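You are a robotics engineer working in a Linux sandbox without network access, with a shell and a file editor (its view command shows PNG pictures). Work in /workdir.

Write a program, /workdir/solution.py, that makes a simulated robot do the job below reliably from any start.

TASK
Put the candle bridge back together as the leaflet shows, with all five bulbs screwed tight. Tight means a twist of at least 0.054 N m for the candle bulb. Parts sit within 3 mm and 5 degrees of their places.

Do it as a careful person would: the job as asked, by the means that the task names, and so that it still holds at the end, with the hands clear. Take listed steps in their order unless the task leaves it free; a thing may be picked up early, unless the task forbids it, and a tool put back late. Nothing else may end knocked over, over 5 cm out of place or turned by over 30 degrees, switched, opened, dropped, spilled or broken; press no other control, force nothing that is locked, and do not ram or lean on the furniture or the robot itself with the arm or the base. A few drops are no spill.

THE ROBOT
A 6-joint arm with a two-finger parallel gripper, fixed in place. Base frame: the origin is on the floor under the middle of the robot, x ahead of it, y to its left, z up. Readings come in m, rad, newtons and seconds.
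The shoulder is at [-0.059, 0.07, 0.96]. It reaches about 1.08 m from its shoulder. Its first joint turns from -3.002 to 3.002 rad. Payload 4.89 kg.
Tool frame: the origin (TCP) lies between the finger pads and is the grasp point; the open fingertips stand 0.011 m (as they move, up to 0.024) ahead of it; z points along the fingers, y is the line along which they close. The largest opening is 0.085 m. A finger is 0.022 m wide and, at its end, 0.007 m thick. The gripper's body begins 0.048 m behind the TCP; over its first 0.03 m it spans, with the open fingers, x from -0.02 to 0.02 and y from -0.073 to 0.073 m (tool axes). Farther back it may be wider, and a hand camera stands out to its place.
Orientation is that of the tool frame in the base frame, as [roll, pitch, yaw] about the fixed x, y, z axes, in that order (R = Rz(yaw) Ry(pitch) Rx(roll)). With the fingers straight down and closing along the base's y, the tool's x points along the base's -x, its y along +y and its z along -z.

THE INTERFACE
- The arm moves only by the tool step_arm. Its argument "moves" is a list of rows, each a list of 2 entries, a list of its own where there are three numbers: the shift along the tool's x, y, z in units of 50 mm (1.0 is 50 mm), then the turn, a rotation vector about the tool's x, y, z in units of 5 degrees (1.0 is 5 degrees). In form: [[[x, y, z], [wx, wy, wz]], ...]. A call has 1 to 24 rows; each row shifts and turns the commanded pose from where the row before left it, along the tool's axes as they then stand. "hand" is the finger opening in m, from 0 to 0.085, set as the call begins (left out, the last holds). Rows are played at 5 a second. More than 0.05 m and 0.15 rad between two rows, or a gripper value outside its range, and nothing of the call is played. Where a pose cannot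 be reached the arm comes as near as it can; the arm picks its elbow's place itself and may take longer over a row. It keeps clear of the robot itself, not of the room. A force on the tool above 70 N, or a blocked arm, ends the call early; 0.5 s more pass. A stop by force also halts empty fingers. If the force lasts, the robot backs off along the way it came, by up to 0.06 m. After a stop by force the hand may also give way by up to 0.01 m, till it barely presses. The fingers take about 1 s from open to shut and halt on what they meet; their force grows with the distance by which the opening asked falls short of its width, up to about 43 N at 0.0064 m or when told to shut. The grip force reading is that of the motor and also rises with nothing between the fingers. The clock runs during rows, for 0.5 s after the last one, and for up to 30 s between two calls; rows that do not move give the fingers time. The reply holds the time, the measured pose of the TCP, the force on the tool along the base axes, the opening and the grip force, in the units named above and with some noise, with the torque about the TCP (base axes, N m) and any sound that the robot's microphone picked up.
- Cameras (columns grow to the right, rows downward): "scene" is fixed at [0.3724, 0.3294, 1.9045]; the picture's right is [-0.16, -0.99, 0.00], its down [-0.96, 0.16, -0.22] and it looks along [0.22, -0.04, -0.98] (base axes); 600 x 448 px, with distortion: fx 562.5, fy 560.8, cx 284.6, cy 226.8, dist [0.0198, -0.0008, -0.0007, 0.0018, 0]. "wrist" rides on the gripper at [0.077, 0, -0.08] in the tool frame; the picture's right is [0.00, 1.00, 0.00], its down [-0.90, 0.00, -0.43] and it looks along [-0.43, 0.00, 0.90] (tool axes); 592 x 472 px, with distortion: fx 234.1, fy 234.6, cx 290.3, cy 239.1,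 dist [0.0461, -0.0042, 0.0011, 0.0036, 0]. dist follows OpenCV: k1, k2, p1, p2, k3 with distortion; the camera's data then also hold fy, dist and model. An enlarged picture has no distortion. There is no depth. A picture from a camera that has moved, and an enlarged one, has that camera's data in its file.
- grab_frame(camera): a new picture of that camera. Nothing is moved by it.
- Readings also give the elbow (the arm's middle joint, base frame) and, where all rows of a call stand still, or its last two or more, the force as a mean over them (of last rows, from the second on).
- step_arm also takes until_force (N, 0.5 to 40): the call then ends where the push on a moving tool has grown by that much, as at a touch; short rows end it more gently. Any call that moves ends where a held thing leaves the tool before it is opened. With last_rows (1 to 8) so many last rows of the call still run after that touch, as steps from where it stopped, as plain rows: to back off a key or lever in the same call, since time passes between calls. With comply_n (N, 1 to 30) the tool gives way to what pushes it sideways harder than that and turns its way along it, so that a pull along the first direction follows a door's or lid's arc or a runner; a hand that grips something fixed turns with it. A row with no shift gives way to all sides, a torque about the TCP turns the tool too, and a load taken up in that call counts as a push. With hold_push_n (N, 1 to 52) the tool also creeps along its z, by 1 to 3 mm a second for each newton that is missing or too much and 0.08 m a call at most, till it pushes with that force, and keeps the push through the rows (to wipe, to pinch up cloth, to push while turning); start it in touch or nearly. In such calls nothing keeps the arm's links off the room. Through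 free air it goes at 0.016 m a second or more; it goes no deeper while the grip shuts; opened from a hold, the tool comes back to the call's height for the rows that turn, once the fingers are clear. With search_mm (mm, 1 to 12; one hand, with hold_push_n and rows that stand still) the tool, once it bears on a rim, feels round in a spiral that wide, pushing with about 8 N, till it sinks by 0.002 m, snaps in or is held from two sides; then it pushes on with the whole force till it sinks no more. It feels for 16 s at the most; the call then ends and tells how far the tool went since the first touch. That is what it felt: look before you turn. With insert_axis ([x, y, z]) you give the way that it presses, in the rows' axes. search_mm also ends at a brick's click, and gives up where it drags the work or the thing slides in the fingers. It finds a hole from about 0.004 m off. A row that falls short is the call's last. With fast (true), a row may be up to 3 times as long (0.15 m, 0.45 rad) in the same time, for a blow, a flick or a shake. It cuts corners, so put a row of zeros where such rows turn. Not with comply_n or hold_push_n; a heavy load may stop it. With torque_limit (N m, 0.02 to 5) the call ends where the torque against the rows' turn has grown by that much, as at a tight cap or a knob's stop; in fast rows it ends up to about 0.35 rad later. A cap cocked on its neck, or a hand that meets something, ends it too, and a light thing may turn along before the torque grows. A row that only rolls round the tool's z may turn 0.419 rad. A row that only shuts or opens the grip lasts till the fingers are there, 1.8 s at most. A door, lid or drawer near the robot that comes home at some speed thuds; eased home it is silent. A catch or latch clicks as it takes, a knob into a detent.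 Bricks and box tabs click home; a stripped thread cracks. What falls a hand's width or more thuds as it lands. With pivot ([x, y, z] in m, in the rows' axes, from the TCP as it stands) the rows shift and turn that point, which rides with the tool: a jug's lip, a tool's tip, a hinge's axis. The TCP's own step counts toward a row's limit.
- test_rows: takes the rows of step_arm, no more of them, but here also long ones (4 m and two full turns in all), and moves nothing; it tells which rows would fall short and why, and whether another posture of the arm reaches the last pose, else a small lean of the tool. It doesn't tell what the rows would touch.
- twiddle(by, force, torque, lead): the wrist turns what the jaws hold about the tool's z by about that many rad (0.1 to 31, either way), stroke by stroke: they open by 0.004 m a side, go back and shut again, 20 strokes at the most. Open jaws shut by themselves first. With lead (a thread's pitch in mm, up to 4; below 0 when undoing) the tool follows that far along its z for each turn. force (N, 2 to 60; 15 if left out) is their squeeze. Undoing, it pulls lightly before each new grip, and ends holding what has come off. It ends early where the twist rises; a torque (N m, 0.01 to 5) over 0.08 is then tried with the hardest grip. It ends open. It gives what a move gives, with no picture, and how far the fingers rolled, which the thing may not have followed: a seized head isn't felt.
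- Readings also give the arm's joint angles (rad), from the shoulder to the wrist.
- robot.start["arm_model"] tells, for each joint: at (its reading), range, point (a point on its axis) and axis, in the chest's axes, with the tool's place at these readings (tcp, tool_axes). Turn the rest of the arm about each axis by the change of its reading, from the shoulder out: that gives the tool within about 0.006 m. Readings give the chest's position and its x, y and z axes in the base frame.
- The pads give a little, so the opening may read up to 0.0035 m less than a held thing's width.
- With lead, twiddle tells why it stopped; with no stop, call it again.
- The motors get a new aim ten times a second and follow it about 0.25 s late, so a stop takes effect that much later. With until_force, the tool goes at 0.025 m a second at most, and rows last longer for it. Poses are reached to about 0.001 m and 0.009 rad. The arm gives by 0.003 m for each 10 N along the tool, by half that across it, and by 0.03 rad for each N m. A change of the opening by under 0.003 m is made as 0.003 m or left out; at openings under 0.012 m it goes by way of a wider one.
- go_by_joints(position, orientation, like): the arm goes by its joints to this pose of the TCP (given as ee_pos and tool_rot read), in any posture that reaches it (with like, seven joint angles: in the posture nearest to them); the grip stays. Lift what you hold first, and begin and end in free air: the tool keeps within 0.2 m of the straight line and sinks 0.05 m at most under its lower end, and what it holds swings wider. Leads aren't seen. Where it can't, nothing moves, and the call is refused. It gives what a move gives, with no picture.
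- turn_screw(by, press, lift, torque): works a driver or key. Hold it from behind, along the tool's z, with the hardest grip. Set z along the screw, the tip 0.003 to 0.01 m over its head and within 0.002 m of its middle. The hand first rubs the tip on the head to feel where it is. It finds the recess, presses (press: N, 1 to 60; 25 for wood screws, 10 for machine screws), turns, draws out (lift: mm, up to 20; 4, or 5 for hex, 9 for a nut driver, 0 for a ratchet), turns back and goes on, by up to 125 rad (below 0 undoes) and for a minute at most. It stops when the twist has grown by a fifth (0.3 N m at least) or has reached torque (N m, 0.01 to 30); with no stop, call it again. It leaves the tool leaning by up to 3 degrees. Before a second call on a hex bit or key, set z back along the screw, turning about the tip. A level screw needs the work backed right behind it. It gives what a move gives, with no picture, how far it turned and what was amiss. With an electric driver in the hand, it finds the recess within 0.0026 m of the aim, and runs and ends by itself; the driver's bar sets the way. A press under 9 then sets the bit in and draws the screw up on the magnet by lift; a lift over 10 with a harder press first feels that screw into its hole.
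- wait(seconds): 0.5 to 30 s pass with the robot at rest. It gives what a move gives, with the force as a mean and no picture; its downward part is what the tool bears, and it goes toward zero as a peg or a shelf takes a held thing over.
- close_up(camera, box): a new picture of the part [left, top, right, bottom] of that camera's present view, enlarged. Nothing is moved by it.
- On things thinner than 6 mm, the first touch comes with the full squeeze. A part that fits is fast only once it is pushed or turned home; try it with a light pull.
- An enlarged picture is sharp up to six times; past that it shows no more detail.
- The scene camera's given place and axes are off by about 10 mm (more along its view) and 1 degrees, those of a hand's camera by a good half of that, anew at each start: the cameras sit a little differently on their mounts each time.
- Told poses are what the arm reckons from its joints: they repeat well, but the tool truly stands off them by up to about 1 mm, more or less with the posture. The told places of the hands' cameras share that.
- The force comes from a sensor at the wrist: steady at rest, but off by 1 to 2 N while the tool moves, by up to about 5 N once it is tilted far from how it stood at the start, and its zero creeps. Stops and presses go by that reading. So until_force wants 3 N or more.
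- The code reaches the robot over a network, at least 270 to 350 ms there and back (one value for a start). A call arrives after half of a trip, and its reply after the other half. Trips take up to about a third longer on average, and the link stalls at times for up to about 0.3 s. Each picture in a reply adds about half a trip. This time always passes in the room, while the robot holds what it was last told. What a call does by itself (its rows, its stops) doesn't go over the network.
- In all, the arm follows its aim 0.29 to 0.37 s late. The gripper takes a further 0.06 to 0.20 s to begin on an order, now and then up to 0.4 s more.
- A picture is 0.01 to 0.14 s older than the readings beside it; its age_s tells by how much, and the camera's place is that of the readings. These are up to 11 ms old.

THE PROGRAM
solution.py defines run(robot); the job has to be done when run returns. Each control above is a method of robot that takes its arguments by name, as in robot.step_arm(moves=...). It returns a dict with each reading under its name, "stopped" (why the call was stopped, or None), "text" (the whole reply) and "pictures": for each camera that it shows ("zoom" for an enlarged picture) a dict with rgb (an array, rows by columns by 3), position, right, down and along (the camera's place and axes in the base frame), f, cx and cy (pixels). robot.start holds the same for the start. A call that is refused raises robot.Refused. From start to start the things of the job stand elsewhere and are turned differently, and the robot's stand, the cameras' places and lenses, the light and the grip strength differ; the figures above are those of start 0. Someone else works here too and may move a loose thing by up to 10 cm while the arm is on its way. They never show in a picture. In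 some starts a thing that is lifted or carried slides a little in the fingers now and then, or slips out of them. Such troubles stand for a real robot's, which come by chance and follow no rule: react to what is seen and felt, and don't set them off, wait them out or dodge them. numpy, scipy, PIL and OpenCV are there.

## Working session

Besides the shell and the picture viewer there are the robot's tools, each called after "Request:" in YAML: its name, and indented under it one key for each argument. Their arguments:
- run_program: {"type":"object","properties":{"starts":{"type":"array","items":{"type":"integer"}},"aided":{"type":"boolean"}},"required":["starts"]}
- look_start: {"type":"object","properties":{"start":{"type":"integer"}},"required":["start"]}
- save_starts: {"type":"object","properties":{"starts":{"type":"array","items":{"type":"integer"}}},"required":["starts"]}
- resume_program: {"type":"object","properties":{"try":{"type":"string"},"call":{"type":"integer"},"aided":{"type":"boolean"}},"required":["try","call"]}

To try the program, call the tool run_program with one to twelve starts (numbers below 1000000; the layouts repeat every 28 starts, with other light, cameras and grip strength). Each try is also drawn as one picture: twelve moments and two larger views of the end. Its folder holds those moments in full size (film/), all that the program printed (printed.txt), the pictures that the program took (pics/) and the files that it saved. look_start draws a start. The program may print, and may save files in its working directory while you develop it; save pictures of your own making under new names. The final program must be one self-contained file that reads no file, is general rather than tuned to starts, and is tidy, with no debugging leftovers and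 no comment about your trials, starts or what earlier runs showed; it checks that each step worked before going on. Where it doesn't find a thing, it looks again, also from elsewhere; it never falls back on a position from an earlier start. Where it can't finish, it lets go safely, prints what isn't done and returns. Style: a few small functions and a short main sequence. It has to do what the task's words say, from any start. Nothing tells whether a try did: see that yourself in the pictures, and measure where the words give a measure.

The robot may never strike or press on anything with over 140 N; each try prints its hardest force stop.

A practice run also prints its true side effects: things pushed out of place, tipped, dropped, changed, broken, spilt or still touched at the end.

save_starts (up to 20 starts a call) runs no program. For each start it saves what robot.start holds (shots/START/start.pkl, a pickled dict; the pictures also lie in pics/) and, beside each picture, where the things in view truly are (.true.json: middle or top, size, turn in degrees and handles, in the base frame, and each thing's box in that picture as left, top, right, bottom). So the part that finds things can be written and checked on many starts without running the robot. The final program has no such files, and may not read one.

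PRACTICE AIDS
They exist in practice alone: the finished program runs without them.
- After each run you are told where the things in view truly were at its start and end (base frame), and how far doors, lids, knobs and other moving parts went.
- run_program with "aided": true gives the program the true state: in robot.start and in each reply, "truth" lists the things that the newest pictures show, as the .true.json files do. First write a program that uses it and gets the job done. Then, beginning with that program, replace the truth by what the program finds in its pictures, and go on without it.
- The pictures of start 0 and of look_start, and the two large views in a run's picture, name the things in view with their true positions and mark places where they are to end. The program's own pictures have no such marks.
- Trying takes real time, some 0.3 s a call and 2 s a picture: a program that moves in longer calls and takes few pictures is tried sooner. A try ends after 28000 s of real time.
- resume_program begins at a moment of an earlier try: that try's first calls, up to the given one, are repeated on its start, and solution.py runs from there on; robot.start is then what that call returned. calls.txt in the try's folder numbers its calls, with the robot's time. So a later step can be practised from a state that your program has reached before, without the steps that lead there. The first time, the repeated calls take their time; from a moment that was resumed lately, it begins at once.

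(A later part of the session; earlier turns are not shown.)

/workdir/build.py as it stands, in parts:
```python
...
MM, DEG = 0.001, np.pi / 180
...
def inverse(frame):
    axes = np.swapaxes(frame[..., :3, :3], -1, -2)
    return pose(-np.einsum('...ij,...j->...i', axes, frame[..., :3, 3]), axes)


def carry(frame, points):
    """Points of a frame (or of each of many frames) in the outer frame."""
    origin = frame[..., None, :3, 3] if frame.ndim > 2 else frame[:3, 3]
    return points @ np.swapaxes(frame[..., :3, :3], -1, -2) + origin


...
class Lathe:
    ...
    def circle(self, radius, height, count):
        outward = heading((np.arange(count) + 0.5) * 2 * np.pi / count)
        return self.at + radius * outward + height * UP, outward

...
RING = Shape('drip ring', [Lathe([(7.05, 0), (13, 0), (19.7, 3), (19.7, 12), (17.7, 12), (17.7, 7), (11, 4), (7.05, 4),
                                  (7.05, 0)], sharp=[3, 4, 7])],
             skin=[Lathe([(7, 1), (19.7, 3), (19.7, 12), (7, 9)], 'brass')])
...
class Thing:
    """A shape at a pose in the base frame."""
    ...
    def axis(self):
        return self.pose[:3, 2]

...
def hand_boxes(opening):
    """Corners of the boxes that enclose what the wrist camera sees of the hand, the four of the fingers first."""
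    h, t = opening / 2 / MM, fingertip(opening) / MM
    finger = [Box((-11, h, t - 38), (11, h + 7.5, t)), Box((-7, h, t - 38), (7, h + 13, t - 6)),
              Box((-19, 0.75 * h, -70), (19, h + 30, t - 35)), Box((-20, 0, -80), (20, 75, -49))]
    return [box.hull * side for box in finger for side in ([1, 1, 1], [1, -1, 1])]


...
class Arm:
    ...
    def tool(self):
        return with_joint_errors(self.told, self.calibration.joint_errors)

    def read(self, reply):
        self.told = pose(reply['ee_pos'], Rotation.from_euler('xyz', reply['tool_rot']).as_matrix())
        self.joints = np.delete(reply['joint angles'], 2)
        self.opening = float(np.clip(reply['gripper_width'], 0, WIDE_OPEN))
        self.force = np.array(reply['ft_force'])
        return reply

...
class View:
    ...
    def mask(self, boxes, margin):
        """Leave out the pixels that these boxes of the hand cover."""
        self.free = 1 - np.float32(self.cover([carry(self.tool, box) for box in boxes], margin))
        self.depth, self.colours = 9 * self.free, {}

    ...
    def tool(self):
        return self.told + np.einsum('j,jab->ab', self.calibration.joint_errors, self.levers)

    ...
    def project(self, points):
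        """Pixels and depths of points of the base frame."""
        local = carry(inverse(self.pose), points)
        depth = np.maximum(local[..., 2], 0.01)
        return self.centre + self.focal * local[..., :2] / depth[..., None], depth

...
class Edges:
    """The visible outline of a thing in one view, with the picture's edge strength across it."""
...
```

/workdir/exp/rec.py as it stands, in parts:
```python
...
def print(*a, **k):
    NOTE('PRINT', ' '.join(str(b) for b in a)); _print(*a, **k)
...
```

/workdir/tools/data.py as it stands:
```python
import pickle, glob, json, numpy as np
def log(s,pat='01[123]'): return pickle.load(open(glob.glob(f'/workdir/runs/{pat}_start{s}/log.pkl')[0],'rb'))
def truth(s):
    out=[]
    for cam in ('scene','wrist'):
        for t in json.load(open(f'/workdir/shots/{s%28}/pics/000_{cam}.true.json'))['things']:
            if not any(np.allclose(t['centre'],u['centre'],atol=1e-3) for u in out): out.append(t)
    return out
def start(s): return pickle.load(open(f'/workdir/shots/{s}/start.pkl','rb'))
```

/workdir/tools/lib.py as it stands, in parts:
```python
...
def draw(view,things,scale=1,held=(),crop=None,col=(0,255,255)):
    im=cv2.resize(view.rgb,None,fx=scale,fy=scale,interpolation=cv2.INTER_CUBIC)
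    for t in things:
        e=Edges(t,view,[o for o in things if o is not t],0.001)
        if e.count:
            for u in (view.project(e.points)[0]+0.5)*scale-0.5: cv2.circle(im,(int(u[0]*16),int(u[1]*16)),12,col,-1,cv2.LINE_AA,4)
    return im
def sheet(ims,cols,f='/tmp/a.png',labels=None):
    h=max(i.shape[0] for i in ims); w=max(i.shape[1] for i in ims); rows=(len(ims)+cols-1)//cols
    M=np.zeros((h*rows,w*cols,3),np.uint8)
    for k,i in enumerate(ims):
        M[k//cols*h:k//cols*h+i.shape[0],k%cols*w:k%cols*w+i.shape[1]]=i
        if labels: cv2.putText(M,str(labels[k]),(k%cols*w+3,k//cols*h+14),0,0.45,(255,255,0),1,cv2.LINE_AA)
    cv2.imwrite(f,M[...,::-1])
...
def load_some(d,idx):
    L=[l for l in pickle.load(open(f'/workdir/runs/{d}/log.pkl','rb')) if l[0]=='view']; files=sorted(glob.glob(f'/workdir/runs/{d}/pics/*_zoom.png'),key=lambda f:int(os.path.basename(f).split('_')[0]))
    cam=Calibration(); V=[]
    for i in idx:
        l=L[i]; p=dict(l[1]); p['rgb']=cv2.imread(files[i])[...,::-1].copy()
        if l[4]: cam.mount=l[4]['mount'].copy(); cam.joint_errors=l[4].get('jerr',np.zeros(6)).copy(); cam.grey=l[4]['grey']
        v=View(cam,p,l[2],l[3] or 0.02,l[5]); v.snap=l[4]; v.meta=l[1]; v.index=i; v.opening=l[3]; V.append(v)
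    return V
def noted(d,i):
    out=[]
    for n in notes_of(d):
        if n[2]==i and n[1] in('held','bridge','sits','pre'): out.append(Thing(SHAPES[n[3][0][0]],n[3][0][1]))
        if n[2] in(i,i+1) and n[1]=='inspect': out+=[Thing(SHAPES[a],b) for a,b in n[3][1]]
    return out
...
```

```bash
cd /workdir && sed -n 1,320p src/80_job.py
```

```text
# ---------------------------------------------------------------- knowing the table

TABLE_HEIGHT_GUESS = 0.74


def box_corners(middle, half):
    return middle + np.array(list(itertools.product((-1, 1), repeat=3))) * half


def table_grey(views, aim):
    """The colour in which the camera shows the bare table."""
    around = aim + 0.35 * np.sqrt(RANDOM.random((3000, 1))) * heading(RANDOM.uniform(0, 2 * np.pi, 3000))
    colours = np.vstack([sample(view.smooth * view.free[..., None], view.project(around)[0]) for view in views])
    colours = colours[colours.min(1) > 5]
    tint = np.ptp(np.log(colours), axis=1)
    return np.median(colours[tint < np.median(tint)], 0)


class Workplace:
    """The arm together with what it knows of the table, and its ways of finding that out."""

    def __init__(self, robot):
        self.arm = Arm(robot)
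        self.bridge = self.table = self.leaflet = self.held = None
        self.boards, self.furniture, self.loose, self.filled = [], [], [], []
        self.grip = np.eye(4)

    def seated(self, bridge, but=None):
        return [Thing(seat.shape, seat.frame(bridge)) for seat in self.filled if seat != but]

    @property
    def solids(self):
        return [self.bridge, *self.boards, self.leaflet, *self.seated(self.bridge)]

    @property
    def fixed(self):
        return self.solids + self.furniture

    @property
    def things(self):
        return self.fixed + self.loose

    def travel(self, goal, opening=None):
        """Go to a posture on a clear way."""
        arm = self.arm
        load = self.held and carry(inverse(self.grip), self.held.hull)
        rows = route(arm.joints, goal, max(arm.opening, opening or 0), self.things, load)
        stopped = arm.follow(tool_at(rows), **({} if opening is None else {'hand': opening}))
        if stopped:
            raise Trouble(stopped)

    def view_of(self, points, frame_points, distance, slant, earlier=(), novelty=0.0, subject=None):
        """Go to a good viewpoint for some points (of a subject) and take a picture that holds the frame points."""
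        screens = without(self.things, subject)
        for joints in viewpoints(self.arm, points, distance, slant * DEG, self.things, screens, earlier, novelty)[:4]:
            try:
                self.travel(joints, WIDE_OPEN)
            except Trouble:
                continue
            return self.arm.look(frame_points)
        raise Trouble('no viewpoint can be reached')

    def overview(self, aim, turned):
        """Three wide views from high over a place."""
        arm = self.arm
        bearing = np.arctan2(*(aim - SHOULDER)[1::-1]) + turned
        ahead, left = heading(bearing), heading(bearing + np.pi / 2)
        middle = (SHOULDER + ahead * np.clip(length((aim - SHOULDER)[:2]) - 0.06, 0.4, 0.62)) * [1, 1, 0]
        height = aim[2] + 0.45
        arm.move(shifted(arm.tool, (height - arm.tool[2, 3]) * UP), 0.04, hand=WIDE_OPEN)
        views = []
        for side in np.array([1, 0, -1]) * np.copysign(0.27, (arm.tool[:3, 3] - middle) @ left):
            goal = joints_for(pose(middle + side * left + height * UP, axes_from(-UP, -ahead)))
            if np.isfinite(goal[0]):
                arm.follow(tool_at(joint_line(arm.joints, goal)))
                views.append(arm.look())
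        return views

    def find_fixtures(self):
        """Find bridge, boards and leaflet in wide views of the place that the room's camera is aimed at."""
        scene, views = self.arm.robot.start['pictures']['scene'], []
        aim = scene['position'] + np.array(scene['along']) * (TABLE_HEIGHT_GUESS - scene['position'][2]) / scene['along'][2]
        for turned in 0, 0.5, -0.5:
            views += self.overview(aim, turned)
            self.arm.calibration.grey = table_grey(views, aim)
            try:
                self.bridge = find_large(BRIDGE, pose(aim[2] * UP), views, [])
                refine(self.bridge, views, [], on_table(10 * MM, 3 * DEG, 10 * MM), (4, 3, 2, 2), MOUNT_SPREAD)
                self.boards = name_boards(find_slabs(views, self.bridge), views, [self.bridge])
                leaning = pose(self.bridge.pose[2, 3] * UP, turn(X * LEAFLET_SLOPE))
                self.leaflet = find_large(LEAFLET, leaning, views, [self.bridge, *self.boards])
                return views
            except Trouble as trouble:
                print(f'looking again: {trouble}')
        raise Trouble('the work place was not recognised')

    def locate_table(self):
        """The valve rack is fixed to the table, with its left side towards the bridge."""
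        rack = self.boards[2]
        if carry(inverse(rack.pose), self.bridge.middle)[0] > 0:
            rack.pose = rack.pose @ pose(axes=turn(np.pi * UP))
        frame = rack.pose @ TABLE_FROM_RACK
        frame[2, 3] = self.bridge.pose[2, 3]
        self.table = Thing(TABLE, frame)
        self.furniture = [self.table, Thing(SURROUNDINGS, frame)]

    def bridge_views(self, distances_and_slants):
        """Views of the whole bridge from different sides, with the hand turned differently."""
        marks, outline, views = carry(self.bridge.pose, BRIDGE_MARKS) + 25 * MM * UP, self.bridge.hull, []
        for distance, slant in distances_and_slants:
            views.append(self.view_of(marks, outline + 0.1 * (outline - self.bridge.middle), distance, slant, views, 1.0))
        return views

    def table_views(self, columns=3, rows=2, distance=0.42, slant=5):
        """Views that cover the table's working part, patch by patch."""
        views, half = [], np.array([0.5 / columns + 0.025, 0.25 / rows + 0.035, 0.02])
        for column in range(columns):
            for row in range(rows)[::-1 if column % 2 else 1]:
                middle = np.array([0.02 + (column + 0.5) / columns, 0.01 + 0.5 * (row + 0.5) / rows, 0.03])
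                patch = carry(self.table.pose, box_corners(middle, half))
                views.append(self.view_of((patch + patch.mean(0)) / 2, patch, distance, slant, views[-1:] if slant > 20 else ()))
        return views

    def get_bearings(self):
        """Find the large things, calibrate the camera on the bridge, measure them again and find the parts."""
        wide = self.find_fixtures()
        self.locate_table()
        before = self.bridge.pose
        close = self.bridge_views([(0.33, 10), (0.28, 40), (0.4, 40), (0.28, 40), (0.33, 25), (0.28, 40)])
        calibrate(self.bridge, close, [self.leaflet])
        for thing in *self.boards, self.leaflet, *self.furniture:
            thing.pose = self.bridge.pose @ inverse(before) @ thing.pose
        settle(self.leaflet, wide + close, [self.bridge])
        views = self.table_views()
        self.boards = name_boards([board.pose for board in self.boards], views, [self.bridge, self.leaflet])
        self.locate_table()
        self.loose = find_parts(close + views, self.table, self.solids, self.on_the_table)

    def on_the_table(self, points):
        """Tells which points lie on the table's working part, and not under the leaning leaflet."""
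        local, by_leaflet = (carry(inverse(thing.pose), points) for thing in (self.table, self.leaflet))
        sheltered = (np.abs(by_leaflet[..., 0]) < LEAFLET.high[0] + 10 * MM) & (by_leaflet[..., 2] < 0)
        return np.all((local > [0, -0.015, -0.01]) & (local < [1.1, 0.66, 0.25]), -1) & ~sheltered

    def survey(self, thorough):
        """Find everything anew; a thorough survey looks more closely, and from the sides."""
        views = self.table_views(4, 3, 0.3, 25) if thorough else self.table_views()
        screens = [self.leaflet, *self.boards]
        if refine(self.bridge, views, self.solids, on_table(2 * MM, 0.5 * DEG), (2, 1.5, 1)) < 0.5:
            self.bridge = find_large(BRIDGE, pose(self.table.pose[2, 3] * UP), views, screens[:1])
            self.bridge.pose[2, 3] = self.table.pose[2, 3]
        for thing in screens:
            if refine(thing, views, self.solids, on_table(2 * MM, 0.5 * DEG), (2, 1.5, 1)) < 0.4:
                settle(thing, views, self.solids)
        views += self.bridge_views([(0.3, 35), (0.3, 35)])
        self.loose = find_parts(views, self.table, self.solids, self.on_the_table, thorough)
        NOTE('survey', thorough, self.loose)

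    def inspect(self, part):
        """Look at a part from two sides and find anew what lies around it; returns the part as it is now."""
        middle, views = part.middle, []
        for slant in 20, 35:
            frame_points = box_corners(middle, np.array([0.07, 0.07, 0.03]))
            views.append(self.view_of(part.hull[::5], frame_points, 0.25, slant, views, subject=part))
        for thing in self.bridge, *self.boards:
            refine(thing, views, self.things, on_table(1 * MM, 0.2 * DEG), (2, 1, 0.7))

        def near(points):
            return self.on_the_table(points) & (length((points - middle)[..., :2]) < 70 * MM)

        before = [old for old in self.loose if old is part or near(old.middle)]
        rest = without(self.loose, *before)
        on_bridge = self.bridge.distance(part.hull, 5 * MM).min() < 3 * MM and middle[2] > self.table.pose[2, 3] + 22 * MM
        found = find_parts(views, self.table, self.solids + rest, near, on_bridge)
        unseen = [old for old in before if not plainly_gone(old, views)
                  and all(length(new.middle - old.middle) > 20 * MM for new in found if new.shape is old.shape)]
        if part in unseen and fit_part(part, views, self.things, free_pose(2 * MM, 3 * DEG)) > 0.7:
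            found.append(part)
        self.loose = rest + found + without(unseen, part)
        NOTE('inspect', part, found, unseen)
        alike = [new for new in found if new.shape is part.shape]
        if not alike:
            raise Trouble(f'the {part.shape.name} is not where it was')
        return min(alike, key=lambda new: length(new.middle - middle))

    def measure_grip(self):
        """See how the held part sits in the fingers."""
        part = Thing(self.held, self.arm.tool @ inverse(self.grip))
        view = self.arm.look(np.vstack([part.middle + 1.3 * (part.hull - part.middle), box_corners(part.middle, 15 * MM)]))
        view.mask(hand_boxes(self.arm.opening)[:4], 0.5 * MM)
        merit, seen = fit_in_hand(part, view)
        NOTE('held', seen, merit, (seen.middle - part.middle) @ view.tool[:3, :3] / MM, angle(seen.axis, part.axis) / DEG)
        if merit < 0.45:
            raise Trouble(f'the {part.shape.name} is not seen in the fingers')
        self.grip = inverse(seen.pose) @ view.tool

    def bridge_in(self, view):
        """Follow the bridge if it has slid. Returns it as it seems to stand from the posture of this view."""
        play, fits = free_pose(0.7 * MM, 0.15 * DEG), []
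        for reach in 0.5, 2, 5:
            bridge = Thing(BRIDGE, self.bridge.pose)
            screens = self.seated(bridge) + self.loose + ([Thing(self.held, view.tool @ inverse(self.grip))] if self.held else [])
            align(bridge, [view], screens, on_table(reach * MM, 0.2 * reach * DEG) + play / 2)
            fits.append((refine(bridge, [view], screens, play, (1.5, 1, 0.7, 0.7)) - 0.02 * reach, bridge))
            if fits[-1][0] > 0.72:
                break
        support, bridge = max(fits, key=lambda fit: fit[0])
        NOTE('slid', np.array([fit[0] for fit in fits]), (bridge.middle - self.bridge.middle) / MM)
        if support < 0.35:
            raise Astray('the bridge is not where it was')
        place = self.bridge.pose[:3, 3] + (bridge.middle - self.bridge.middle) * [1, 1, 0]
        self.bridge.pose = pose(place, axes_from(UP, bridge.pose[:3, 0]))
        NOTE('bridge', bridge)
        return bridge

    def surroundings(self, seat):
        """Corners of the space around a seat that a picture of it should hold."""
        return box_corners(seat.frame(self.bridge, min(seat.depth, 30) * MM)[:3, 3], np.array([0.06, 0.06, 0.05]))

    def height_in(self, seat, view, bridge):
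        """How far over its home a view shows the part in a seat; None if it shows none."""
        screens, search = [bridge, *self.seated(bridge, seat), *self.loose], ColourSearch(seat.shape, [view])
        spread, fits = np.diag([0.4 * MM, 0.4 * MM, 2 * MM, 1.5 * DEG, 1.5 * DEG, 0]), []
        for height in np.arange(0, seat.depth - 1, 5) * MM:
            part = Thing(seat.shape, seat.frame(bridge, seat.depth * MM - height))
            fits.append((fit_part(part, [view], screens, spread) + 0.2 * search.share(part), part))
            if fits[-1][0] > 0.8:
                break
        support, part = max(fits, key=lambda fit: fit[0])
        off = part.pose[:3, 3] - seat.frame(bridge)[:3, 3]
        NOTE('sits', part, support, off / MM, angle(part.axis, bridge.axis) / DEG)
        like_socket = seat.shape is BULB and angle(view.eye - part.middle, UP) < 20 * DEG
        return off[2] if support > 0.55 and length(off[:2]) < 2.5 * MM and not like_socket else None


# ---------------------------------------------------------------- the job

SCREW_HEIGHT, SET_IN, THREAD_PITCH = 32 * MM, 5 * MM, 1.8
TWIST = 0.13
HOME = 2.8 * MM


class Job(Workplace):
    """Handling of the parts."""

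    def __init__(self, robot):
        super().__init__(robot)
        self.failed, self.dragged, self.finished = [], [], []

    # ---- choosing what to take

    def grasp_for_seat(self, part, seat):
        others = without(self.things, part)
        return plan_grasp(part, others, True, lambda grip, width: release_on_seat(
            seat, self.bridge, grip, width, others, self.arm.tool)[1], self.failed)

    def grasp_to_move(self, part):
        others, places = without(self.things, part), free_places(part.shape, self.table, self.things)
        return plan_grasp(part, others, False, lambda grip, width: release_aside(
            part.shape, *places, grip, width, others, self.arm.tool)[1], self.failed)

    def drag_for(self, part):
        plan = {RING: plan_hook, SLEEVE: plan_roll, BULB: plan_roll}.get(part.shape)
        tried = sum(length(middle - part.middle) < 2 * MM for middle in self.dragged)
        return plan and tried < 2 and plan(part, self.table, self.solids, without(self.loose, part), self.fixed)

    def sweep_for(self, part):
        return plan_sweep(part, self.table, self.solids, without(self.loose, part), self.fixed)

    def failures_at(self, part):
        return sum(length(tool[:3, 3] - part.middle) < 50 * MM for tool in self.failed)

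    def crowding(self, part):
        """Grows as other things come near a part, and with the grasps that failed there."""
        room = distance_to(without(self.things, part, self.table), part.hull[part.hull[:, 2] > part.middle[2]], 40 * MM).min()
        return self.failures_at(part) - room / (50 * MM)

    def easiest(self, seat):
        """The loose part that seems easiest to take for a seat."""
        parts = sorted((part for part in self.loose if part.shape is seat.shape), key=self.crowding)
        if not parts:
            raise Astray(f'no {seat.shape.name} is in view')
        for plan in functools.partial(self.grasp_for_seat, seat=seat), self.grasp_to_move, self.drag_for, self.sweep_for:
            for part in parts if len(parts) > 1 else ():
                if plan(part):
                    return part
        return parts[0]

    # ---- taking and moving parts

    def rise(self, height, way=UP):
        stopped = self.arm.move(shifted(self.arm.tool, height * way), 0.015, until_force=20)
        if stopped:
            raise Trouble(stopped)

    def descend(self, tool, way, heights, force):
        """Come in along a way to a tool pose, through these heights (mm) over it; stop at a touch."""
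        return self.arm.follow(shifted(tool, np.array(heights)[:, None] * MM * way), until_force=force)

    def comes_free(self, way, unloaded):
        """Lift the gripped part a little; if it sticks or something heavy hangs on it, set it down again."""
        start = self.arm.tool
        stuck = self.descend(start, way, [1.5, 3, 6, 10, 15], 15) or self.arm.force[2] < unloaded[2] - 2
        NOTE('free', stuck, self.arm.force - unloaded)
        if stuck:
            self.descend(start, way, [0], 10)
        return not stuck

    def pick(self, part, grasp):
        """Take a part and lift it clear."""
        arm, tool = self.arm, grasp.frame @ grasp.grip
        way = way_up(tool)
        self.failed.append(tool)
        self.travel(joints_for(shifted(tool, LIFT * way)), grasp.opening)
        seen = Thing(part.shape, grasp.frame)
        view = arm.look(seen.middle + 1.5 * (seen.hull - seen.middle))
        support = fit_part(seen, [view], without(self.things, part), on_table(2 * MM, 3 * DEG * length(part.axis[:2])))
        NOTE('pre', seen, support, (seen.middle - part.middle) / MM)
        if support < 0.4:
```

```bash
cd /workdir && sed -n 321,610p src/80_job.py; cat tools/lib.py; cat /tmp/s.py; cat exp/rec.py
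```

```text
            raise Trouble(f'the {part.shape.name} is not where it was')
        tool, unloaded = seen.pose @ grasp.grip, arm.force
        stopped = self.descend(tool, way, [65, 45, 25, 12, 8, 5, 2.5, 0], 8)
        short = length(arm.tool[:3, 3] - tool[:3, 3])
        if short < 3 * MM:
            arm.set_opening(0)
        NOTE('grip', stopped, short / MM, arm.opening / MM, grasp.width / MM, arm.force)
        grip = inverse(seen.pose) @ arm.tool
        got = short < 3 * MM and -4.5 * MM < arm.opening - grasp.width < 2.5 * MM
        if not (got and self.comes_free(way, unloaded)):
            arm.set_opening(grasp.opening)
            self.rise(LIFT - short, way)
            raise Trouble(f'the fingers did not get hold of the {part.shape.name}')
        self.loose.remove(part)
        self.held, self.grip = part.shape, grip
        self.rise(LIFT - 15 * MM, way)
        self.check_hold()
        self.failed.pop()

    def check_hold(self):
        if self.arm.opening < 3 * MM:
            name, self.held = self.held.name, None
            raise Astray(f'the {name} has slipped out of the fingers')

    def let_go(self, rise):
        self.check_hold()
        self.arm.set_opening(self.arm.opening + LET_GO)
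        self.held = None
        self.rise(rise)

    def put_aside(self):
        """Lay the held part down at a free spot of the table."""
        arm, shape = self.arm, self.held
        places = free_places(shape, self.table, self.things)
        frame, _ = release_aside(shape, *places, self.grip, arm.opening, self.things, arm.tool)
        if frame is None:
            raise Trouble(f'there is no place to lay the {shape.name} down')
        tool = frame @ self.grip
        self.travel(joints_for(shifted(tool, LIFT * UP)))
        stopped = self.descend(tool, UP, [55, 30, 15, 10, 7, 5, 2.5, 0], 5)
        NOTE('aside', Thing(shape, frame), stopped, (arm.tool - tool)[:3, 3] / MM, arm.force)
        self.let_go(LIFT)
        self.loose.append(Thing(shape, frame))

    def drag(self, part, start, stroke, shift):
        """Press lightly on a part with the shut fingers, and draw or roll it to where it can be taken."""
        arm = self.arm
        self.dragged.append(part.middle)
        self.travel(joints_for(shifted(start, LIFT * UP)), 0)
        touched = self.descend(start, UP, [55, 30, 12, 5, 2.5, *np.arange(1, -4, -0.7)], 4)
        height = (arm.tool - start)[2, 3]
        NOTE('touch', part, touched, height / MM, arm.force, shift / MM, tilt(start) / DEG)
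        if touched and height < 4 * MM:
            pressed = shifted(start, (height - 0.9 * MM) * UP)
            arm.move(pressed)
            NOTE('pressed', arm.force)
            stopped = arm.move(shifted(pressed, stroke), 0.002, until_force=15)
            NOTE('drag', stopped, (arm.tool - start)[:3, 3] / MM, stroke / MM, arm.force)
            part.pose = shifted(part.pose, shift * length((arm.tool - start)[:2, 3]) / length(stroke))
        self.descend(arm.tool, UP, [1, 2, 4], 15)
        self.rise(LIFT)

    def sweep(self, start, stroke):
        """Push a part out of a tight place with the shut fingers, and see where it has gone."""
        arm = self.arm
        self.failed.append(start)
        self.travel(joints_for(shifted(start, LIFT * UP)), 0)
        stopped = self.descend(start, UP, [55, 30, 15, 8, 4, 0], 6) or arm.move(shifted(start, stroke), 0.003, until_force=8)
        NOTE('sweep', stopped, (arm.tool - start)[:3, 3] / MM, stroke / MM, arm.force)
        arm.move(shifted(arm.tool, -min(3 * MM, length((arm.tool - start)[:2, 3])) * unit(stroke)))
        self.rise(LIFT)
        self.survey(thorough=False)

    def bring_into_open(self, part):
        """Lay a part that cannot be seated from where it lies somewhere else; or push it there; or clear its neighbour."""
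        neighbours = sorted(without(self.loose, part), key=lambda other: length(other.middle - part.middle))
        for thing in [part] + [other for other in neighbours if length(other.middle - part.middle) < 90 * MM]:
            grasp = self.failures_at(thing) % 4 < 3 and self.grasp_to_move(thing)
            if grasp:
                NOTE('plan', grasp)
                self.pick(thing, grasp)
                return self.put_aside()
            if drag := self.drag_for(thing):
                return self.drag(thing, *drag)
            if sweep := self.sweep_for(thing):
                return self.sweep(*sweep)
        self.failed.append(part.pose)
        raise Astray(f'the {part.shape.name} cannot be got at')

    # ---- seating parts

    def hover(self, seat):
        """Hold the part over its seat. Returns the bridge as seen from there, and the pose to bring the part to."""
        arm, bridge = self.arm, self.bridge
        for round_ in range(5):
            frame, _ = release_on_seat(seat, bridge, self.grip, arm.opening, self.things, arm.tool)
            if frame is None:
                raise Trouble(f'the {seat.shape.name} cannot be seated as it is held')
            above = pose(seat.frame(bridge, -HOVER)[:3, 3], frame[:3, :3]) @ self.grip
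            if round_ and length(turn_between(arm.tool, above)) < 12 * DEG and length((above - arm.tool)[:3, 3]) < 15 * MM:
                return bridge, frame
            self.travel(joints_for(above))
            self.check_hold()
            self.measure_grip()
            bridge = self.bridge_in(arm.look(self.surroundings(seat)))
        raise Trouble(f'the {seat.shape.name} keeps shifting in the fingers')

    def lower(self, seat, bridge, frame):
        """Lower the held part towards a pose in its seat, feeling for the way if it meets the rim; tells if it went in."""
        arm, up, unloaded = self.arm, bridge.axis, self.arm.force
        entry = pose(seat.frame(bridge, 0)[:3, 3], frame[:3, :3]) @ self.grip
        depth = length(frame[:3, 3] - seat.frame(bridge, 0)[:3, 3]) / MM + (3 if seat.shape is BULB else 0)
        touched = self.descend(entry, up, [12, 7, 4.5, 2.2, 0, *np.linspace(-2.2, -depth, int(depth / 5) + 2)], 6)
        at_touch = (entry - arm.tool)[:3, 3] @ up
        NOTE('insert', touched, at_touch / MM, depth, (arm.tool - entry)[:2, 3] / MM, arm.force)
        self.check_hold()
        found = touched and -4 * MM < at_touch < 3 * MM and arm.feel(-up)
        sunk = (entry - arm.tool)[:3, 3] @ up
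        if touched and -4 * MM < at_touch < 3 * MM: NOTE('feel', found, sunk / MM, (arm.tool - entry)[:2, 3] / MM, arm.force)
        self.check_hold()
        if seat.shape is BULB:  # it stops on the thread; beside the socket it would sink deeper
            went_in = touched and (found or sunk > 3 * MM) and max(sunk, sunk - at_touch) < 7.5 * MM
        else:
            went_in = sunk > 7 * MM
        if went_in or not self.comes_free(up, unloaded):
            return True
        self.rise(HOVER + sunk - 15 * MM)
        return False

    def insert(self, seat):
        """Bring the held part into its seat and let go of it."""
        if not any(self.lower(seat, *self.hover(seat)) for _ in range(3)):
            raise Trouble(f'the {seat.shape.name} does not go in')
        self.let_go(seat.depth * MM + RETREAT)
        self.filled.append(seat)

    def height_at(self, seat, expected=0.0):
        """How far over its home a part stands in a seat, or None. If that is not as expected, other sides are looked from."""
        views, heights = [self.arm.look(self.surroundings(seat))], []
        while True:
            heights.append(self.height_in(seat, views[-1], self.bridge_in(views[-1])))
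            if heights[-1] is not None and abs(heights[-1] - expected) < HOME:
                return heights[-1]
            if len(views) == 3:
                return None if heights.count(None) > 1 else np.median([height for height in heights if height is not None])
            part = Thing(seat.shape, seat.frame(self.bridge))
            views.append(self.view_of(part.hull[::5] + 5 * MM * UP, self.surroundings(seat), 0.22, 45, views))

    def check_seat(self, seat, expected=0.0):
        height = self.height_at(seat, expected)
        if height is None:
            self.filled.remove(seat)
            raise Astray(f'the {seat.shape.name} is not in its seat')
        return height

    def look_around(self, seat, thorough):
        """Find everything anew after a mishap, by which a part may even have fallen into the seat."""
        self.survey(thorough)
        if seat not in self.filled and self.height_at(seat) is not None:
            self.filled.append(seat)
            home = Thing(seat.shape, seat.frame(self.bridge)).middle
            self.loose = [part for part in self.loose if part.shape is not seat.shape or length((part.middle - home)[:2]) > 5 * MM]

    def turn_tight(self):
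        """Turn the bulb between the fingers until it has resisted the twist twice running; tells if it did."""
        stops = 0
        for _ in range(6):
            reply = self.arm.do('twiddle', by=25, force=15, torque=TWIST, lead=THREAD_PITCH)
            NOTE('twiddle', reply['stopped'], reply['fingers rolled'], self.arm.tool[2, 3] / MM)
            if reply['stopped'] and 'twist' not in reply['stopped'] and 'too hard' not in reply['stopped']:
                return False
            stops = stops + 1 if reply['stopped'] else 0
            if stops == 2:
                return True
        return False

    def screw(self, seat):
        """Take the bulb that stands in its socket from above and turn it tight."""
        arm = self.arm
        tools = seat.frame(self.bridge, -SCREW_HEIGHT) @ spins(24) @ pose(axes=turn(np.pi * Y))
        tool = tools[np.argmin(strain(tools) + effort(arm.joints, np.nan_to_num(joints_for(tools))))]
        self.travel(joints_for(shifted(tool, RETREAT * UP)), 30 * MM)
        tool[:3, 3] = seat.frame(self.bridge_in(arm.look(self.surroundings(seat))), -SCREW_HEIGHT)[:3, 3]
        tight = not self.descend(tool, UP, [40, 25, 12, 4, 0], 8) and self.turn_tight()
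        arm.set_opening(30 * MM)
        self.rise(RETREAT)
        if self.check_seat(seat) > HOME or not tight:
            raise Trouble('the bulb is not tight yet')
        self.finished.append(seat)

    def work_on(self, seat):
        """Take one step towards having a seat finished."""
        if seat not in self.filled:
            part = self.inspect(self.easiest(seat))
        elif seat.shape is BULB:
            self.check_seat(seat, seat.depth * MM - SET_IN)
            return self.screw(seat)
        elif (height := self.check_seat(seat)) < HOME:
            return self.finished.append(seat)
        else:
            print(f'{seat}: it is not home and is put in anew')
            part = Thing(seat.shape, shifted(seat.frame(self.bridge), height * UP))
            self.filled.remove(seat)
            self.loose.append(part)
        grasp = self.failures_at(part) % 4 < 2 and self.grasp_for_seat(part, seat)
        if not grasp:
            return self.bring_into_open(part)
        NOTE('plan', grasp)
        self.pick(part, grasp)
        self.insert(seat)

    def free_hand(self):
        """Get back to an empty hand in free air."""
        if room_on_way(self.arm.joints[None], self.arm.opening, self.things)[0] < 0.8 * TRAVEL_ROOM or self.held:
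            self.rise(LIFT)
        if self.held:
            self.check_hold()
            self.put_aside()

    def finish(self, seat):
        """Work on a seat until it is finished; after a trouble, free the hand and, if something is astray, look around."""
        trouble, surveys = None, 0
        for _ in range(24):
            if seat in self.finished or surveys > 4:
                break
            try:
                if trouble:
                    self.free_hand()
                if isinstance(trouble, Astray):
                    surveys += 1
                    self.look_around(seat, thorough=surveys > 1)
                trouble = None
                self.work_on(seat)
            except Trouble as new:
                print(f'{seat}: {new}')
                trouble = new
        if seat not in self.finished:
            raise Trouble(f'giving up on the {seat}')

    def look_over(self):
        """Step back and look at the parts that stand free; those that do not seem home no longer count as finished."""
        views = self.bridge_views([(0.3, 40), (0.3, 40)])
        bridges = [self.bridge_in(view) for view in views]
        for seat in [seat for seat in self.finished if seat.shape not in (RING, SLEEVE)]:
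            heights = [self.height_in(seat, *pair) for pair in zip(views, bridges)]
            if not any(height is not None and abs(height) < HOME for height in heights):
                self.finished.remove(seat)

    def stand_back(self):
        """End with an empty hand in free air; a part that cannot be laid aside is set down where it is."""
        try:
            self.free_hand()
        except Trouble:
            if self.held:
                self.arm.move(shifted(self.arm.tool, -0.4 * UP), 0.01, until_force=5)
                self.arm.set_opening(self.arm.opening + LET_GO)
            self.arm.move(shifted(self.arm.tool, LIFT * UP), until_force=20)


def attempt(step, times=3):
    """Do a step, and do it again if it meets with trouble."""
    for left in reversed(range(times)):
        try:
            return step()
        except Trouble as trouble:
            if not left:
                raise
            print(f'trying again: {trouble}')


def run(robot):
    job = Job(robot)
    try:
        attempt(job.get_bearings)
        for seat in SEATS:
            job.finish(seat)
        attempt(job.look_over)
        for seat in SEATS:
            job.finish(seat)
    except Trouble as trouble:
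        print(trouble)
    if job.table:
        job.stand_back()
    undone = [str(seat) for seat in SEATS if seat not in job.finished]
    print('not done: ' + ', '.join(undone) if undone else 'the candle bridge is together and its bulbs are tight')
import glob, sys, time, pickle, os
exec(compile('\n'.join(open(f).read() for f in sorted(glob.glob('/workdir/src/*.py'))),'/workdir/build.py','exec'))
open('/workdir/build.py','w').write('\n'.join(open(f).read() for f in sorted(glob.glob('/workdir/src/*.py'))))
sys.path.insert(0,'/workdir/tools')
from data import *
np.set_printoptions(suppress=True,linewidth=160,precision=3)
def draw(view,things,scale=1,held=(),crop=None,col=(0,255,255)):
    im=cv2.resize(view.rgb,None,fx=scale,fy=scale,interpolation=cv2.INTER_CUBIC)
    for t in things:
        e=Edges(t,view,[o for o in things if o is not t],0.001)
        if e.count:
            for u in (view.project(e.points)[0]+0.5)*scale-0.5: cv2.circle(im,(int(u[0]*16),int(u[1]*16)),12,col,-1,cv2.LINE_AA,4)
    return im
def sheet(ims,cols,f='/tmp/a.png',labels=None):
    h=max(i.shape[0] for i in ims); w=max(i.shape[1] for i in ims); rows=(len(ims)+cols-1)//cols
    M=np.zeros((h*rows,w*cols,3),np.uint8)
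    for k,i in enumerate(ims):
        M[k//cols*h:k//cols*h+i.shape[0],k%cols*w:k%cols*w+i.shape[1]]=i
        if labels: cv2.putText(M,str(labels[k]),(k%cols*w+3,k//cols*h+14),0,0.45,(255,255,0),1,cv2.LINE_AA)
    cv2.imwrite(f,M[...,::-1])
def oldviews(L,cam,tag='tile'):
    return [View(cam,l['pic'],pose(l['p'],l['R']),l['w']) for l in L if l['tag']==tag or tag is None]
def fulls(L,cam):
    F=[]
    for l in L:
        if l['tag']=='full':
            p=dict(l['pic']); K=np.array([[p['f'],0,p['cx']],[0,p['fy'],p['cy']],[0,0,1]]); K2=K.copy(); K2[0,0]=K2[1,1]=p['f']=p['f']*1.06
            p['rgb']=cv2.undistort(p['rgb'],K,np.array(p['dist']),None,K2); F.append(View(cam,p,pose(l['p'],l['R']),0.085))
    return F
def ortho(v,T,x0,x1,y0,y1,r,z=0):
    g=np.stack(np.meshgrid(np.arange(x0,x1,r),np.arange(y1,y0,-r),[z]),-1)[:,:,0]*MM
    uv=v.project(carry(T,g))[0].astype(np.float32); return cv2.remap(v.rgb,uv,None,cv2.INTER_LINEAR),cv2.remap(v.free,uv,None,cv2.INTER_LINEAR)
def ticks(o,x0,x1,y0,y1,r,step=100):
    for x in range(int(np.ceil(x0/step))*step,int(x1),step): u=int((x-x0)/r); cv2.line(o,(u,0),(u,8),(0,255,255)); cv2.putText(o,str(x),(u+2,18),0,0.35,(255,255,0))
    for y in range(int(np.ceil(y0/step))*step,int(y1),step): u=int((y1-y)/r); cv2.line(o,(0,u),(8,u),(0,255,255)); cv2.putText(o,str(y),(10,u+4),0,0.35,(255,255,0))
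    return o
SHAPES={s.name:s for s in (RING,SLEEVE,BULB,FIR,TOADSTOOL,BRIDGE,PEG_BOARD,HOLE_BOARD,VALVE_RACK,LEAFLET,TABLE,SURROUNDINGS)}
def load(d,cam=None):
    """views (with .snap) and end snapshot of a run folder"""
    L=pickle.load(open(f'/workdir/runs/{d}/log.pkl','rb')); files=sorted(glob.glob(f'/workdir/runs/{d}/pics/*_zoom.png'),key=lambda f:int(os.path.basename(f).split('_')[0]))
    cam=cam or Calibration(); V=[]
    for l,f in zip([l for l in L if l[0]=='view'],files):
        p=dict(l[1]); p['rgb']=cv2.imread(f)[...,::-1].copy(); v=View(cam,p,l[2],l[3],*l[5:6]); v.snap=l[4]; v.meta=l[1]; V.append(v)
    end=L[-1][1]
    if end: cam.mount=end['mount'].copy(); cam.grey=end['grey']
    return V,end
def things_of(snap,key='fixed'): return [Thing(SHAPES[n],p.copy()) for n,p in snap[key]]
def classes(v):
    im=np.zeros(v.rgb.shape,np.float32)
    for n,c in (('brass',(255,160,0)),('cream',(0,200,255)),('white',(255,255,255)),('green',(0,255,0)),('red',(255,0,0))):
        im+=np.maximum(v.colour(n),0)[...,None]*np.array(c)
    return np.uint8(np.clip(im,0,255))
def recal(d):
    V,end=load(d); s=V[3].snap; V[0].calibration.mount=s['mount'].copy(); T=things_of(s); bridge=T[0]; before=bridge.pose
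    calibrate(bridge,V[3:9],[T[4]])
    for t in T[1:5]: t.pose=bridge.pose@inverse(before)@t.pose; settle(t,V[:9],T[:5])
    f=T[3].pose@TABLE_FROM_RACK; f[2,3]=bridge.pose[2,3]; T[5].pose=T[6].pose=f
    return V,T
def recal(d):
    V,end=load(d); s=V[3].snap; V[0].calibration.mount=s['mount'].copy(); T=things_of(s); bridge=T[0]; before=bridge.pose
    calibrate(bridge,V[3:9],[T[4]])
    for t in T[1:5]: t.pose=bridge.pose@inverse(before)@t.pose
    settle(T[4],V[:9],T[:1]); T[1:4]=[settle_either_way(b.shape,b.pose,V[:9],[T[0],T[4]])[1] for b in T[1:4]]
    if carry(inverse(T[3].pose),bridge.middle)[0]>0: T[3].pose=T[3].pose@pose(axes=turn(np.pi*UP))
    f=T[3].pose@TABLE_FROM_RACK; f[2,3]=bridge.pose[2,3]; T[5].pose=T[6].pose=f
    return V,T
def report(st,dbg,found,all=True):
    tr=truth(st)
    for p,m1,m2,sh,gap,m in dbg:
        c=[t for t in tr if t['name']==p.shape.name]; e=min(c,key=lambda t:length(t['centre']-p.middle)) if c else None
        d=(p.middle-e['centre'])*1e3 if e else None; near=e and length(d)<25; tilt=angle(p.axis,UP)/DEG
        if not all and p in found and max(m1,m2)>0.85 and (not near or (length(d)<4 and (abs(tilt-e['tilt'])<7 or abs(180-tilt-e['tilt'])<7 and p.shape is SLEEVE))): continue
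        if not all and p not in found and max(m1,m2)<0.55 and not near: continue
        print('%s %-13s %.2f %.2f sh %5.2f gap %4.1f m %4.1f tilt %3.0f'%('+' if p in found else '-',p.shape.name,m1,m2,sh,gap*1e3,m,tilt), ('err %s tilt %d'%(np.round(d,1),e['tilt'])) if near else np.round(p.middle,3))
def close_sets(sts=(0,9,1,21),run='017'):
    """(start, part, its four close views, others)"""
    out=[]
    for st in sts:
        V,end=load(f'{run}_start{st}'); T=things_of(end); L=things_of(end,'loose')
        for k,p in enumerate(L):
            C=V[15+4*k:19+4*k]; out.append((st,p,C,T[:6]+[q for q in L if q is not p]))
    return out
def notes_of(d): return [l for l in pickle.load(open(f'/workdir/runs/{d}/log.pkl','rb')) if l[0]=='note']
def load_some(d,idx):
    L=[l for l in pickle.load(open(f'/workdir/runs/{d}/log.pkl','rb')) if l[0]=='view']; files=sorted(glob.glob(f'/workdir/runs/{d}/pics/*_zoom.png'),key=lambda f:int(os.path.basename(f).split('_')[0]))
    cam=Calibration(); V=[]
    for i in idx:
        l=L[i]; p=dict(l[1]); p['rgb']=cv2.imread(files[i])[...,::-1].copy()
        if l[4]: cam.mount=l[4]['mount'].copy(); cam.joint_errors=l[4].get('jerr',np.zeros(6)).copy(); cam.grey=l[4]['grey']
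        v=View(cam,p,l[2],l[3] or 0.02,l[5]); v.snap=l[4]; v.meta=l[1]; v.index=i; v.opening=l[3]; V.append(v)
    return V
def noted(d,i):
    out=[]
    for n in notes_of(d):
        if n[2]==i and n[1] in('held','bridge','sits','pre'): out.append(Thing(SHAPES[n[3][0][0]],n[3][0][1]))
        if n[2] in(i,i+1) and n[1]=='inspect': out+=[Thing(SHAPES[a],b) for a,b in n[3][1]]
    return out
def show(d,idx,cols=3,size=440,f='/tmp/a.png',marks=True):
    ims=[]
    for v in load_some(d,idx):
        im=draw(v,noted(d,v.index) if marks else [],2,held=[]) ; 
        if marks and v.snap and v.snap['held']: im=draw(v,T:=noted(d,v.index),2,held=[t for t in T if t.shape is not BRIDGE])
        ims.append(cv2.resize(im,(size,int(size*im.shape[0]/im.shape[1])),interpolation=cv2.INTER_AREA))
    sheet(ims,cols,f,list(idx))
def NOTE(*a): pass
def topview(things,centre,half=0.12,px=440,tools=(),opening=0.02):
    im=np.full((px,px,3),60,np.uint8); f=lambda p:np.int32(np.column_stack([px/2-(p[:,1]-centre[1])*px/2/half,px/2-(p[:,0]-centre[0])*px/2/half])*16)
    cols=dict(wood=(170,130,80),red=(170,40,40))
    P=[(carry(t.pose,p.hull),t,p) for t in things if t.shape not in(TABLE,SURROUNDINGS) for p in t.shape.pieces]
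    for h,t,p in sorted(P,key=lambda a:a[0][:,2].max()):
        c={RING:(220,180,40),SLEEVE:(240,230,190),BULB:(255,255,255),FIR:(30,140,50),TOADSTOOL:(255,60,60)}.get(t.shape) or cols.get(p.colour,(120,120,160))
        H=cv2.convexHull(f(h)); cv2.fillConvexPoly(im,H,c,cv2.LINE_AA,4); cv2.polylines(im,[H],True,(0,0,0),1,cv2.LINE_AA,4)
        if t.shape is BULB: cv2.circle(im,tuple(f(t.pose[None,:3,3])[0]),40,(200,150,0),-1,cv2.LINE_AA,4)
    for T in tools:
        B=hand_boxes(opening)
        for b in B[:4]: cv2.polylines(im,[cv2.convexHull(f(carry(T,b)))],True,(0,255,255),1,cv2.LINE_AA,4)
    return im
exec(open('/workdir/tools/lib.py').read())
show(sys.argv[1],eval(sys.argv[2]),cols=int(sys.argv[3]) if len(sys.argv)>3 else 3,size=int(sys.argv[4]) if len(sys.argv)>4 else 440)


# ---- development recorder
import pickle, time, traceback
LOG = []; NOTES = []; CALLS = [0]; T0 = time.time()
np.set_printoptions(suppress=True, precision=2, linewidth=200)
_vi = View.__init__
def _init(self, camera, picture, tool, opening, distance):
    _vi(self, camera, picture, tool, opening, distance)
    self.index = sum(1 for l in LOG if l[0] == 'view')
    LOG.append(('view', {k: v for k, v in picture.items() if k != 'rgb'}, tool, opening, snapshot(), distance))
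View.__init__ = _init
JOB = [None]
def snapshot():
    j = JOB[0]
    if j is None or j.table is None: return None
    d = lambda t: (t.shape.name, t.pose.copy())
    return dict(mount=j.arm.calibration.mount.copy(), jerr=j.arm.calibration.joint_errors.copy(), grey=j.arm.calibration.grey, fixed=[d(t) for t in [j.bridge, *j.boards, j.leaflet, *j.furniture, *j.seated(j.bridge)]], loose=[d(t) for t in j.loose],
                held=j.held and j.held.name, grip=j.grip.copy(), joints=j.arm.joints, filled=[SEATS.index(s) for s in j.filled], failed=list(j.failed), calls=CALLS[0])
def _plain(a):
    if isinstance(a, Thing): return (a.shape.name, a.pose.copy())
    if isinstance(a, Grasp): return dict(a._asdict())
    if isinstance(a, Seat): return str(a)
    if isinstance(a, list): return [_plain(b) for b in a]
    return a
def _text(a):
    if isinstance(a, Thing): return '<%s %s t%d>' % (a.shape.name.split()[-1], np.round(a.middle * 1e3).astype(int), angle(a.axis, UP) / DEG + .5)
    if isinstance(a, Grasp): return 'cost %.1f tilt %d/%d w %.1f+%.1f' % (a.cost, tilt(a.frame @ a.grip) / DEG + .5, tilt(a.grip) / DEG + .5, a.width * 1e3, (a.opening - a.width) * 500)
    if isinstance(a, list): return '[' + ' '.join(_text(b) for b in a) + ']'
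    if isinstance(a, float): return '%.2f' % a
    if isinstance(a, np.ndarray): return '(' + ' '.join('%.2f' % v for v in a.ravel()) + ')'
    if isinstance(a, str): return a.split('; the commanded')[0].replace('the force on the tool changed by as much as was asked', 'FORCE')[:160]
    return str(a)
def NOTE(tag, *args):
    n = sum(1 for l in LOG if l[0] == 'view') - 1
    LOG.append(('note', tag, n, [_plain(a) for a in args]))
    with open('notes.txt', 'a') as f: f.write('v%d c%d %s %s\n' % (n, CALLS[0], tag, ' '.join(_text(a) for a in args)))
_print = print
def print(*a, **k):
    NOTE('PRINT', ' '.join(str(b) for b in a)); _print(*a, **k)
class _Counted:
    def __init__(self, robot): self._r = robot
    def __getattr__(self, name):
        a = getattr(self._r, name)
        if name in ('start', 'Refused'): return a
        def call(**k):
            CALLS[0] += 1
            r = a(**k)
            for line in r['text'].split('\n'):
                if any(w in line for w in ('leant', 'thud', 'crack', 'click', 'sound', 'heard')): NOTE('TEXT', line)
            return r
        return call
_ji = Job.__init__
def _jinit(self, robot):
    _ji(self, robot); JOB[0] = self
Job.__init__ = _jinit
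def dump():
    LOG.append(('end', snapshot())); pickle.dump(LOG, open('log.pkl', 'wb'))
def recorded(main):
    def run(robot):
        try: main(_Counted(robot))
        except Exception: NOTE('CRASH', traceback.format_exc()); traceback.print_exc()
        dump(); _print('real %.0f cpu %.0f calls %d' % (time.time() - T0, time.process_time(), CALLS[0]))
    return run
run = recorded(run)
```

```bash
cd /workdir && cat > /tmp/e1.py <<'P'
exec(open('/workdir/tools/lib.py').read())
ims=[];labels=[]
for d,idx in (('042_start110',[44,46,48]),('050_start247',[87,89])):
    for v in load_some(d,idx):
        s=v.snap; part=Thing(RING,v.tool@inverse(s['grip']))
        v.mask(hand_boxes(v.opening)[:4],0.5*MM)
        im=draw(v,[part],2)
        for t in noted(d,v.index):
            if t.shape is RING:
                e=Edges(t,v,[],0.001)
                for u in (v.project(e.points)[0]+0.5)*2-0.5: cv2.circle(im,(int(u[0]*16),int(u[1]*16)),16,(255,0,255),-1,cv2.LINE_AA,4)
                print(d,v.index,'prior mid',carry(inverse(v.tool),part.middle)/MM,'axis',part.axis@v.tool[:3,:3],'fit mid',carry(inverse(v.tool),t.middle)/MM,t.axis@v.tool[:3,:3],v.opening)
        ims.append(cv2.resize(im,(592,472),interpolation=cv2.INTER_AREA)); labels.append(f'{d} {v.index}')
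sheet(ims,3,labels=labels)
P
python3 /tmp/e1.py; grep -n "^v4[2-9] " runs/042_start110/notes.txt; grep -n "^v\(8[5-9]\|90\) " runs/050_start247/notes.txt
```

```text
042_start110 44 prior mid [ 0.617  0.403 19.703] axis [-0.644 -0.002 -0.765] fit mid [-2.807 -1.5    8.623] [-0.691  0.045 -0.721] 0.0392
042_start110 46 prior mid [-2.807 -1.5    8.624] axis [-0.691  0.045 -0.721] fit mid [14.202  0.174  1.339] [-0.739 -0.012 -0.674] 0.0392
042_start110 48 prior mid [14.2    0.176  1.339] axis [-0.739 -0.013 -0.674] fit mid [13.936  0.165  1.765] [-0.738 -0.009 -0.675] 0.0392
050_start247 87 prior mid [ 7.808  0.289 17.459] axis [-0.865  0.    -0.501] fit mid [17.48  -1.449  0.005] [-0.797  0.044 -0.602] 0.0386
050_start247 89 prior mid [17.476 -1.454  0.004] axis [-0.797  0.044 -0.602] fit mid [17.184 -1.557  0.991] [-0.798  0.013 -0.603] 0.0386
56:v42 c110 inspect <ring [642 340 755] t41> [<ring [641 340 755] t40>] []
57:v42 c110 plan cost 1.9 tilt 0/40 w 39.4+5.0
58:v43 c112 pre <ring [641 340 755] t40> 0.86 (-0.31 -0.17 0.00)
59:v43 c114 grip None 0.70 39.20 39.40 (-1.20 -1.50 2.50)
60:v43 c115 free False (-0.80 -0.30 -1.00)
61:v44 c118 held <ring [632 133 940] t5> 0.86 (-3.42 -1.92 -11.11) 4.62
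62:v45 c119 slid (0.90) (0.38 0.77 0.39)
63:v45 c119 bridge <bridge [605 130 823] t0>
64:v46 c121 held <ring [642 147 924] t5> 0.80 (17.01 1.68 -7.28) 5.08
65:v47 c122 slid (0.82) (0.66 -0.38 0.05)
66:v47 c122 bridge <bridge [606 130 823] t0>
67:v48 c124 held <ring [635 130 931] t0> 0.86 (-0.27 -0.01 0.46) 0.23
68:v49 c125 slid (0.89) (-0.14 -0.06 0.33)
69:v49 c125 bridge <bridge [606 130 823] t0>
70:v49 c126 insert stopped in row 7: FORCE -0.45 54.00 (-0.30 -0.05) (-0.60 0.50 -1.30)
71:v49 c127 felt stopped in row 1: it sank and bears again, or is held from two sides
72:v49 c127 feel True 56.38 (-1.59 -2.55) (-0.80 -0.30 -0.20)
116:v85 c227 inspect <ring [621 147 759] t90> [<ring [623 147 760] t87>] []
117:v85 c227 plan cost 2.6 tilt 27/60 w 39.4+5.0
118:v86 c229 pre <ring [623 147 760] t87> 0.62 (0.38 0.05 0.00)
119:v86 c231 grip None 0.62 38.60 39.40 (-1.90 0.10 0.90)
120:v86 c232 free False (0.90 -1.30 0.20)
121:v87 c236 held <ring [463 290 932] t7> 0.81 (9.68 -1.75 -17.46) 7.38
122:v88 c237 slid (0.80) (-0.11 0.17 -0.13)
123:v88 c237 bridge <bridge [512 277 823] t0>
124:v89 c239 held <ring [484 285 930] t1> 0.89 (-0.29 -0.10 0.97) 1.74
125:v90 c240 slid (0.84) (0.00 -0.19 -0.49)
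126:v90 c240 bridge <bridge [512 277 822] t0>
127:v90 c241 insert stopped in row 7: FORCE -1.55 60.00 (-0.11 -0.34) (-2.30 -1.50 -2.20)
128:v90 c242 felt stopped in row 1: it sank and bears again, or is held from two sides
129:v90 c242 feel True 7.96 (3.19 -1.14) (-2.30 -2.10 -2.90)
```

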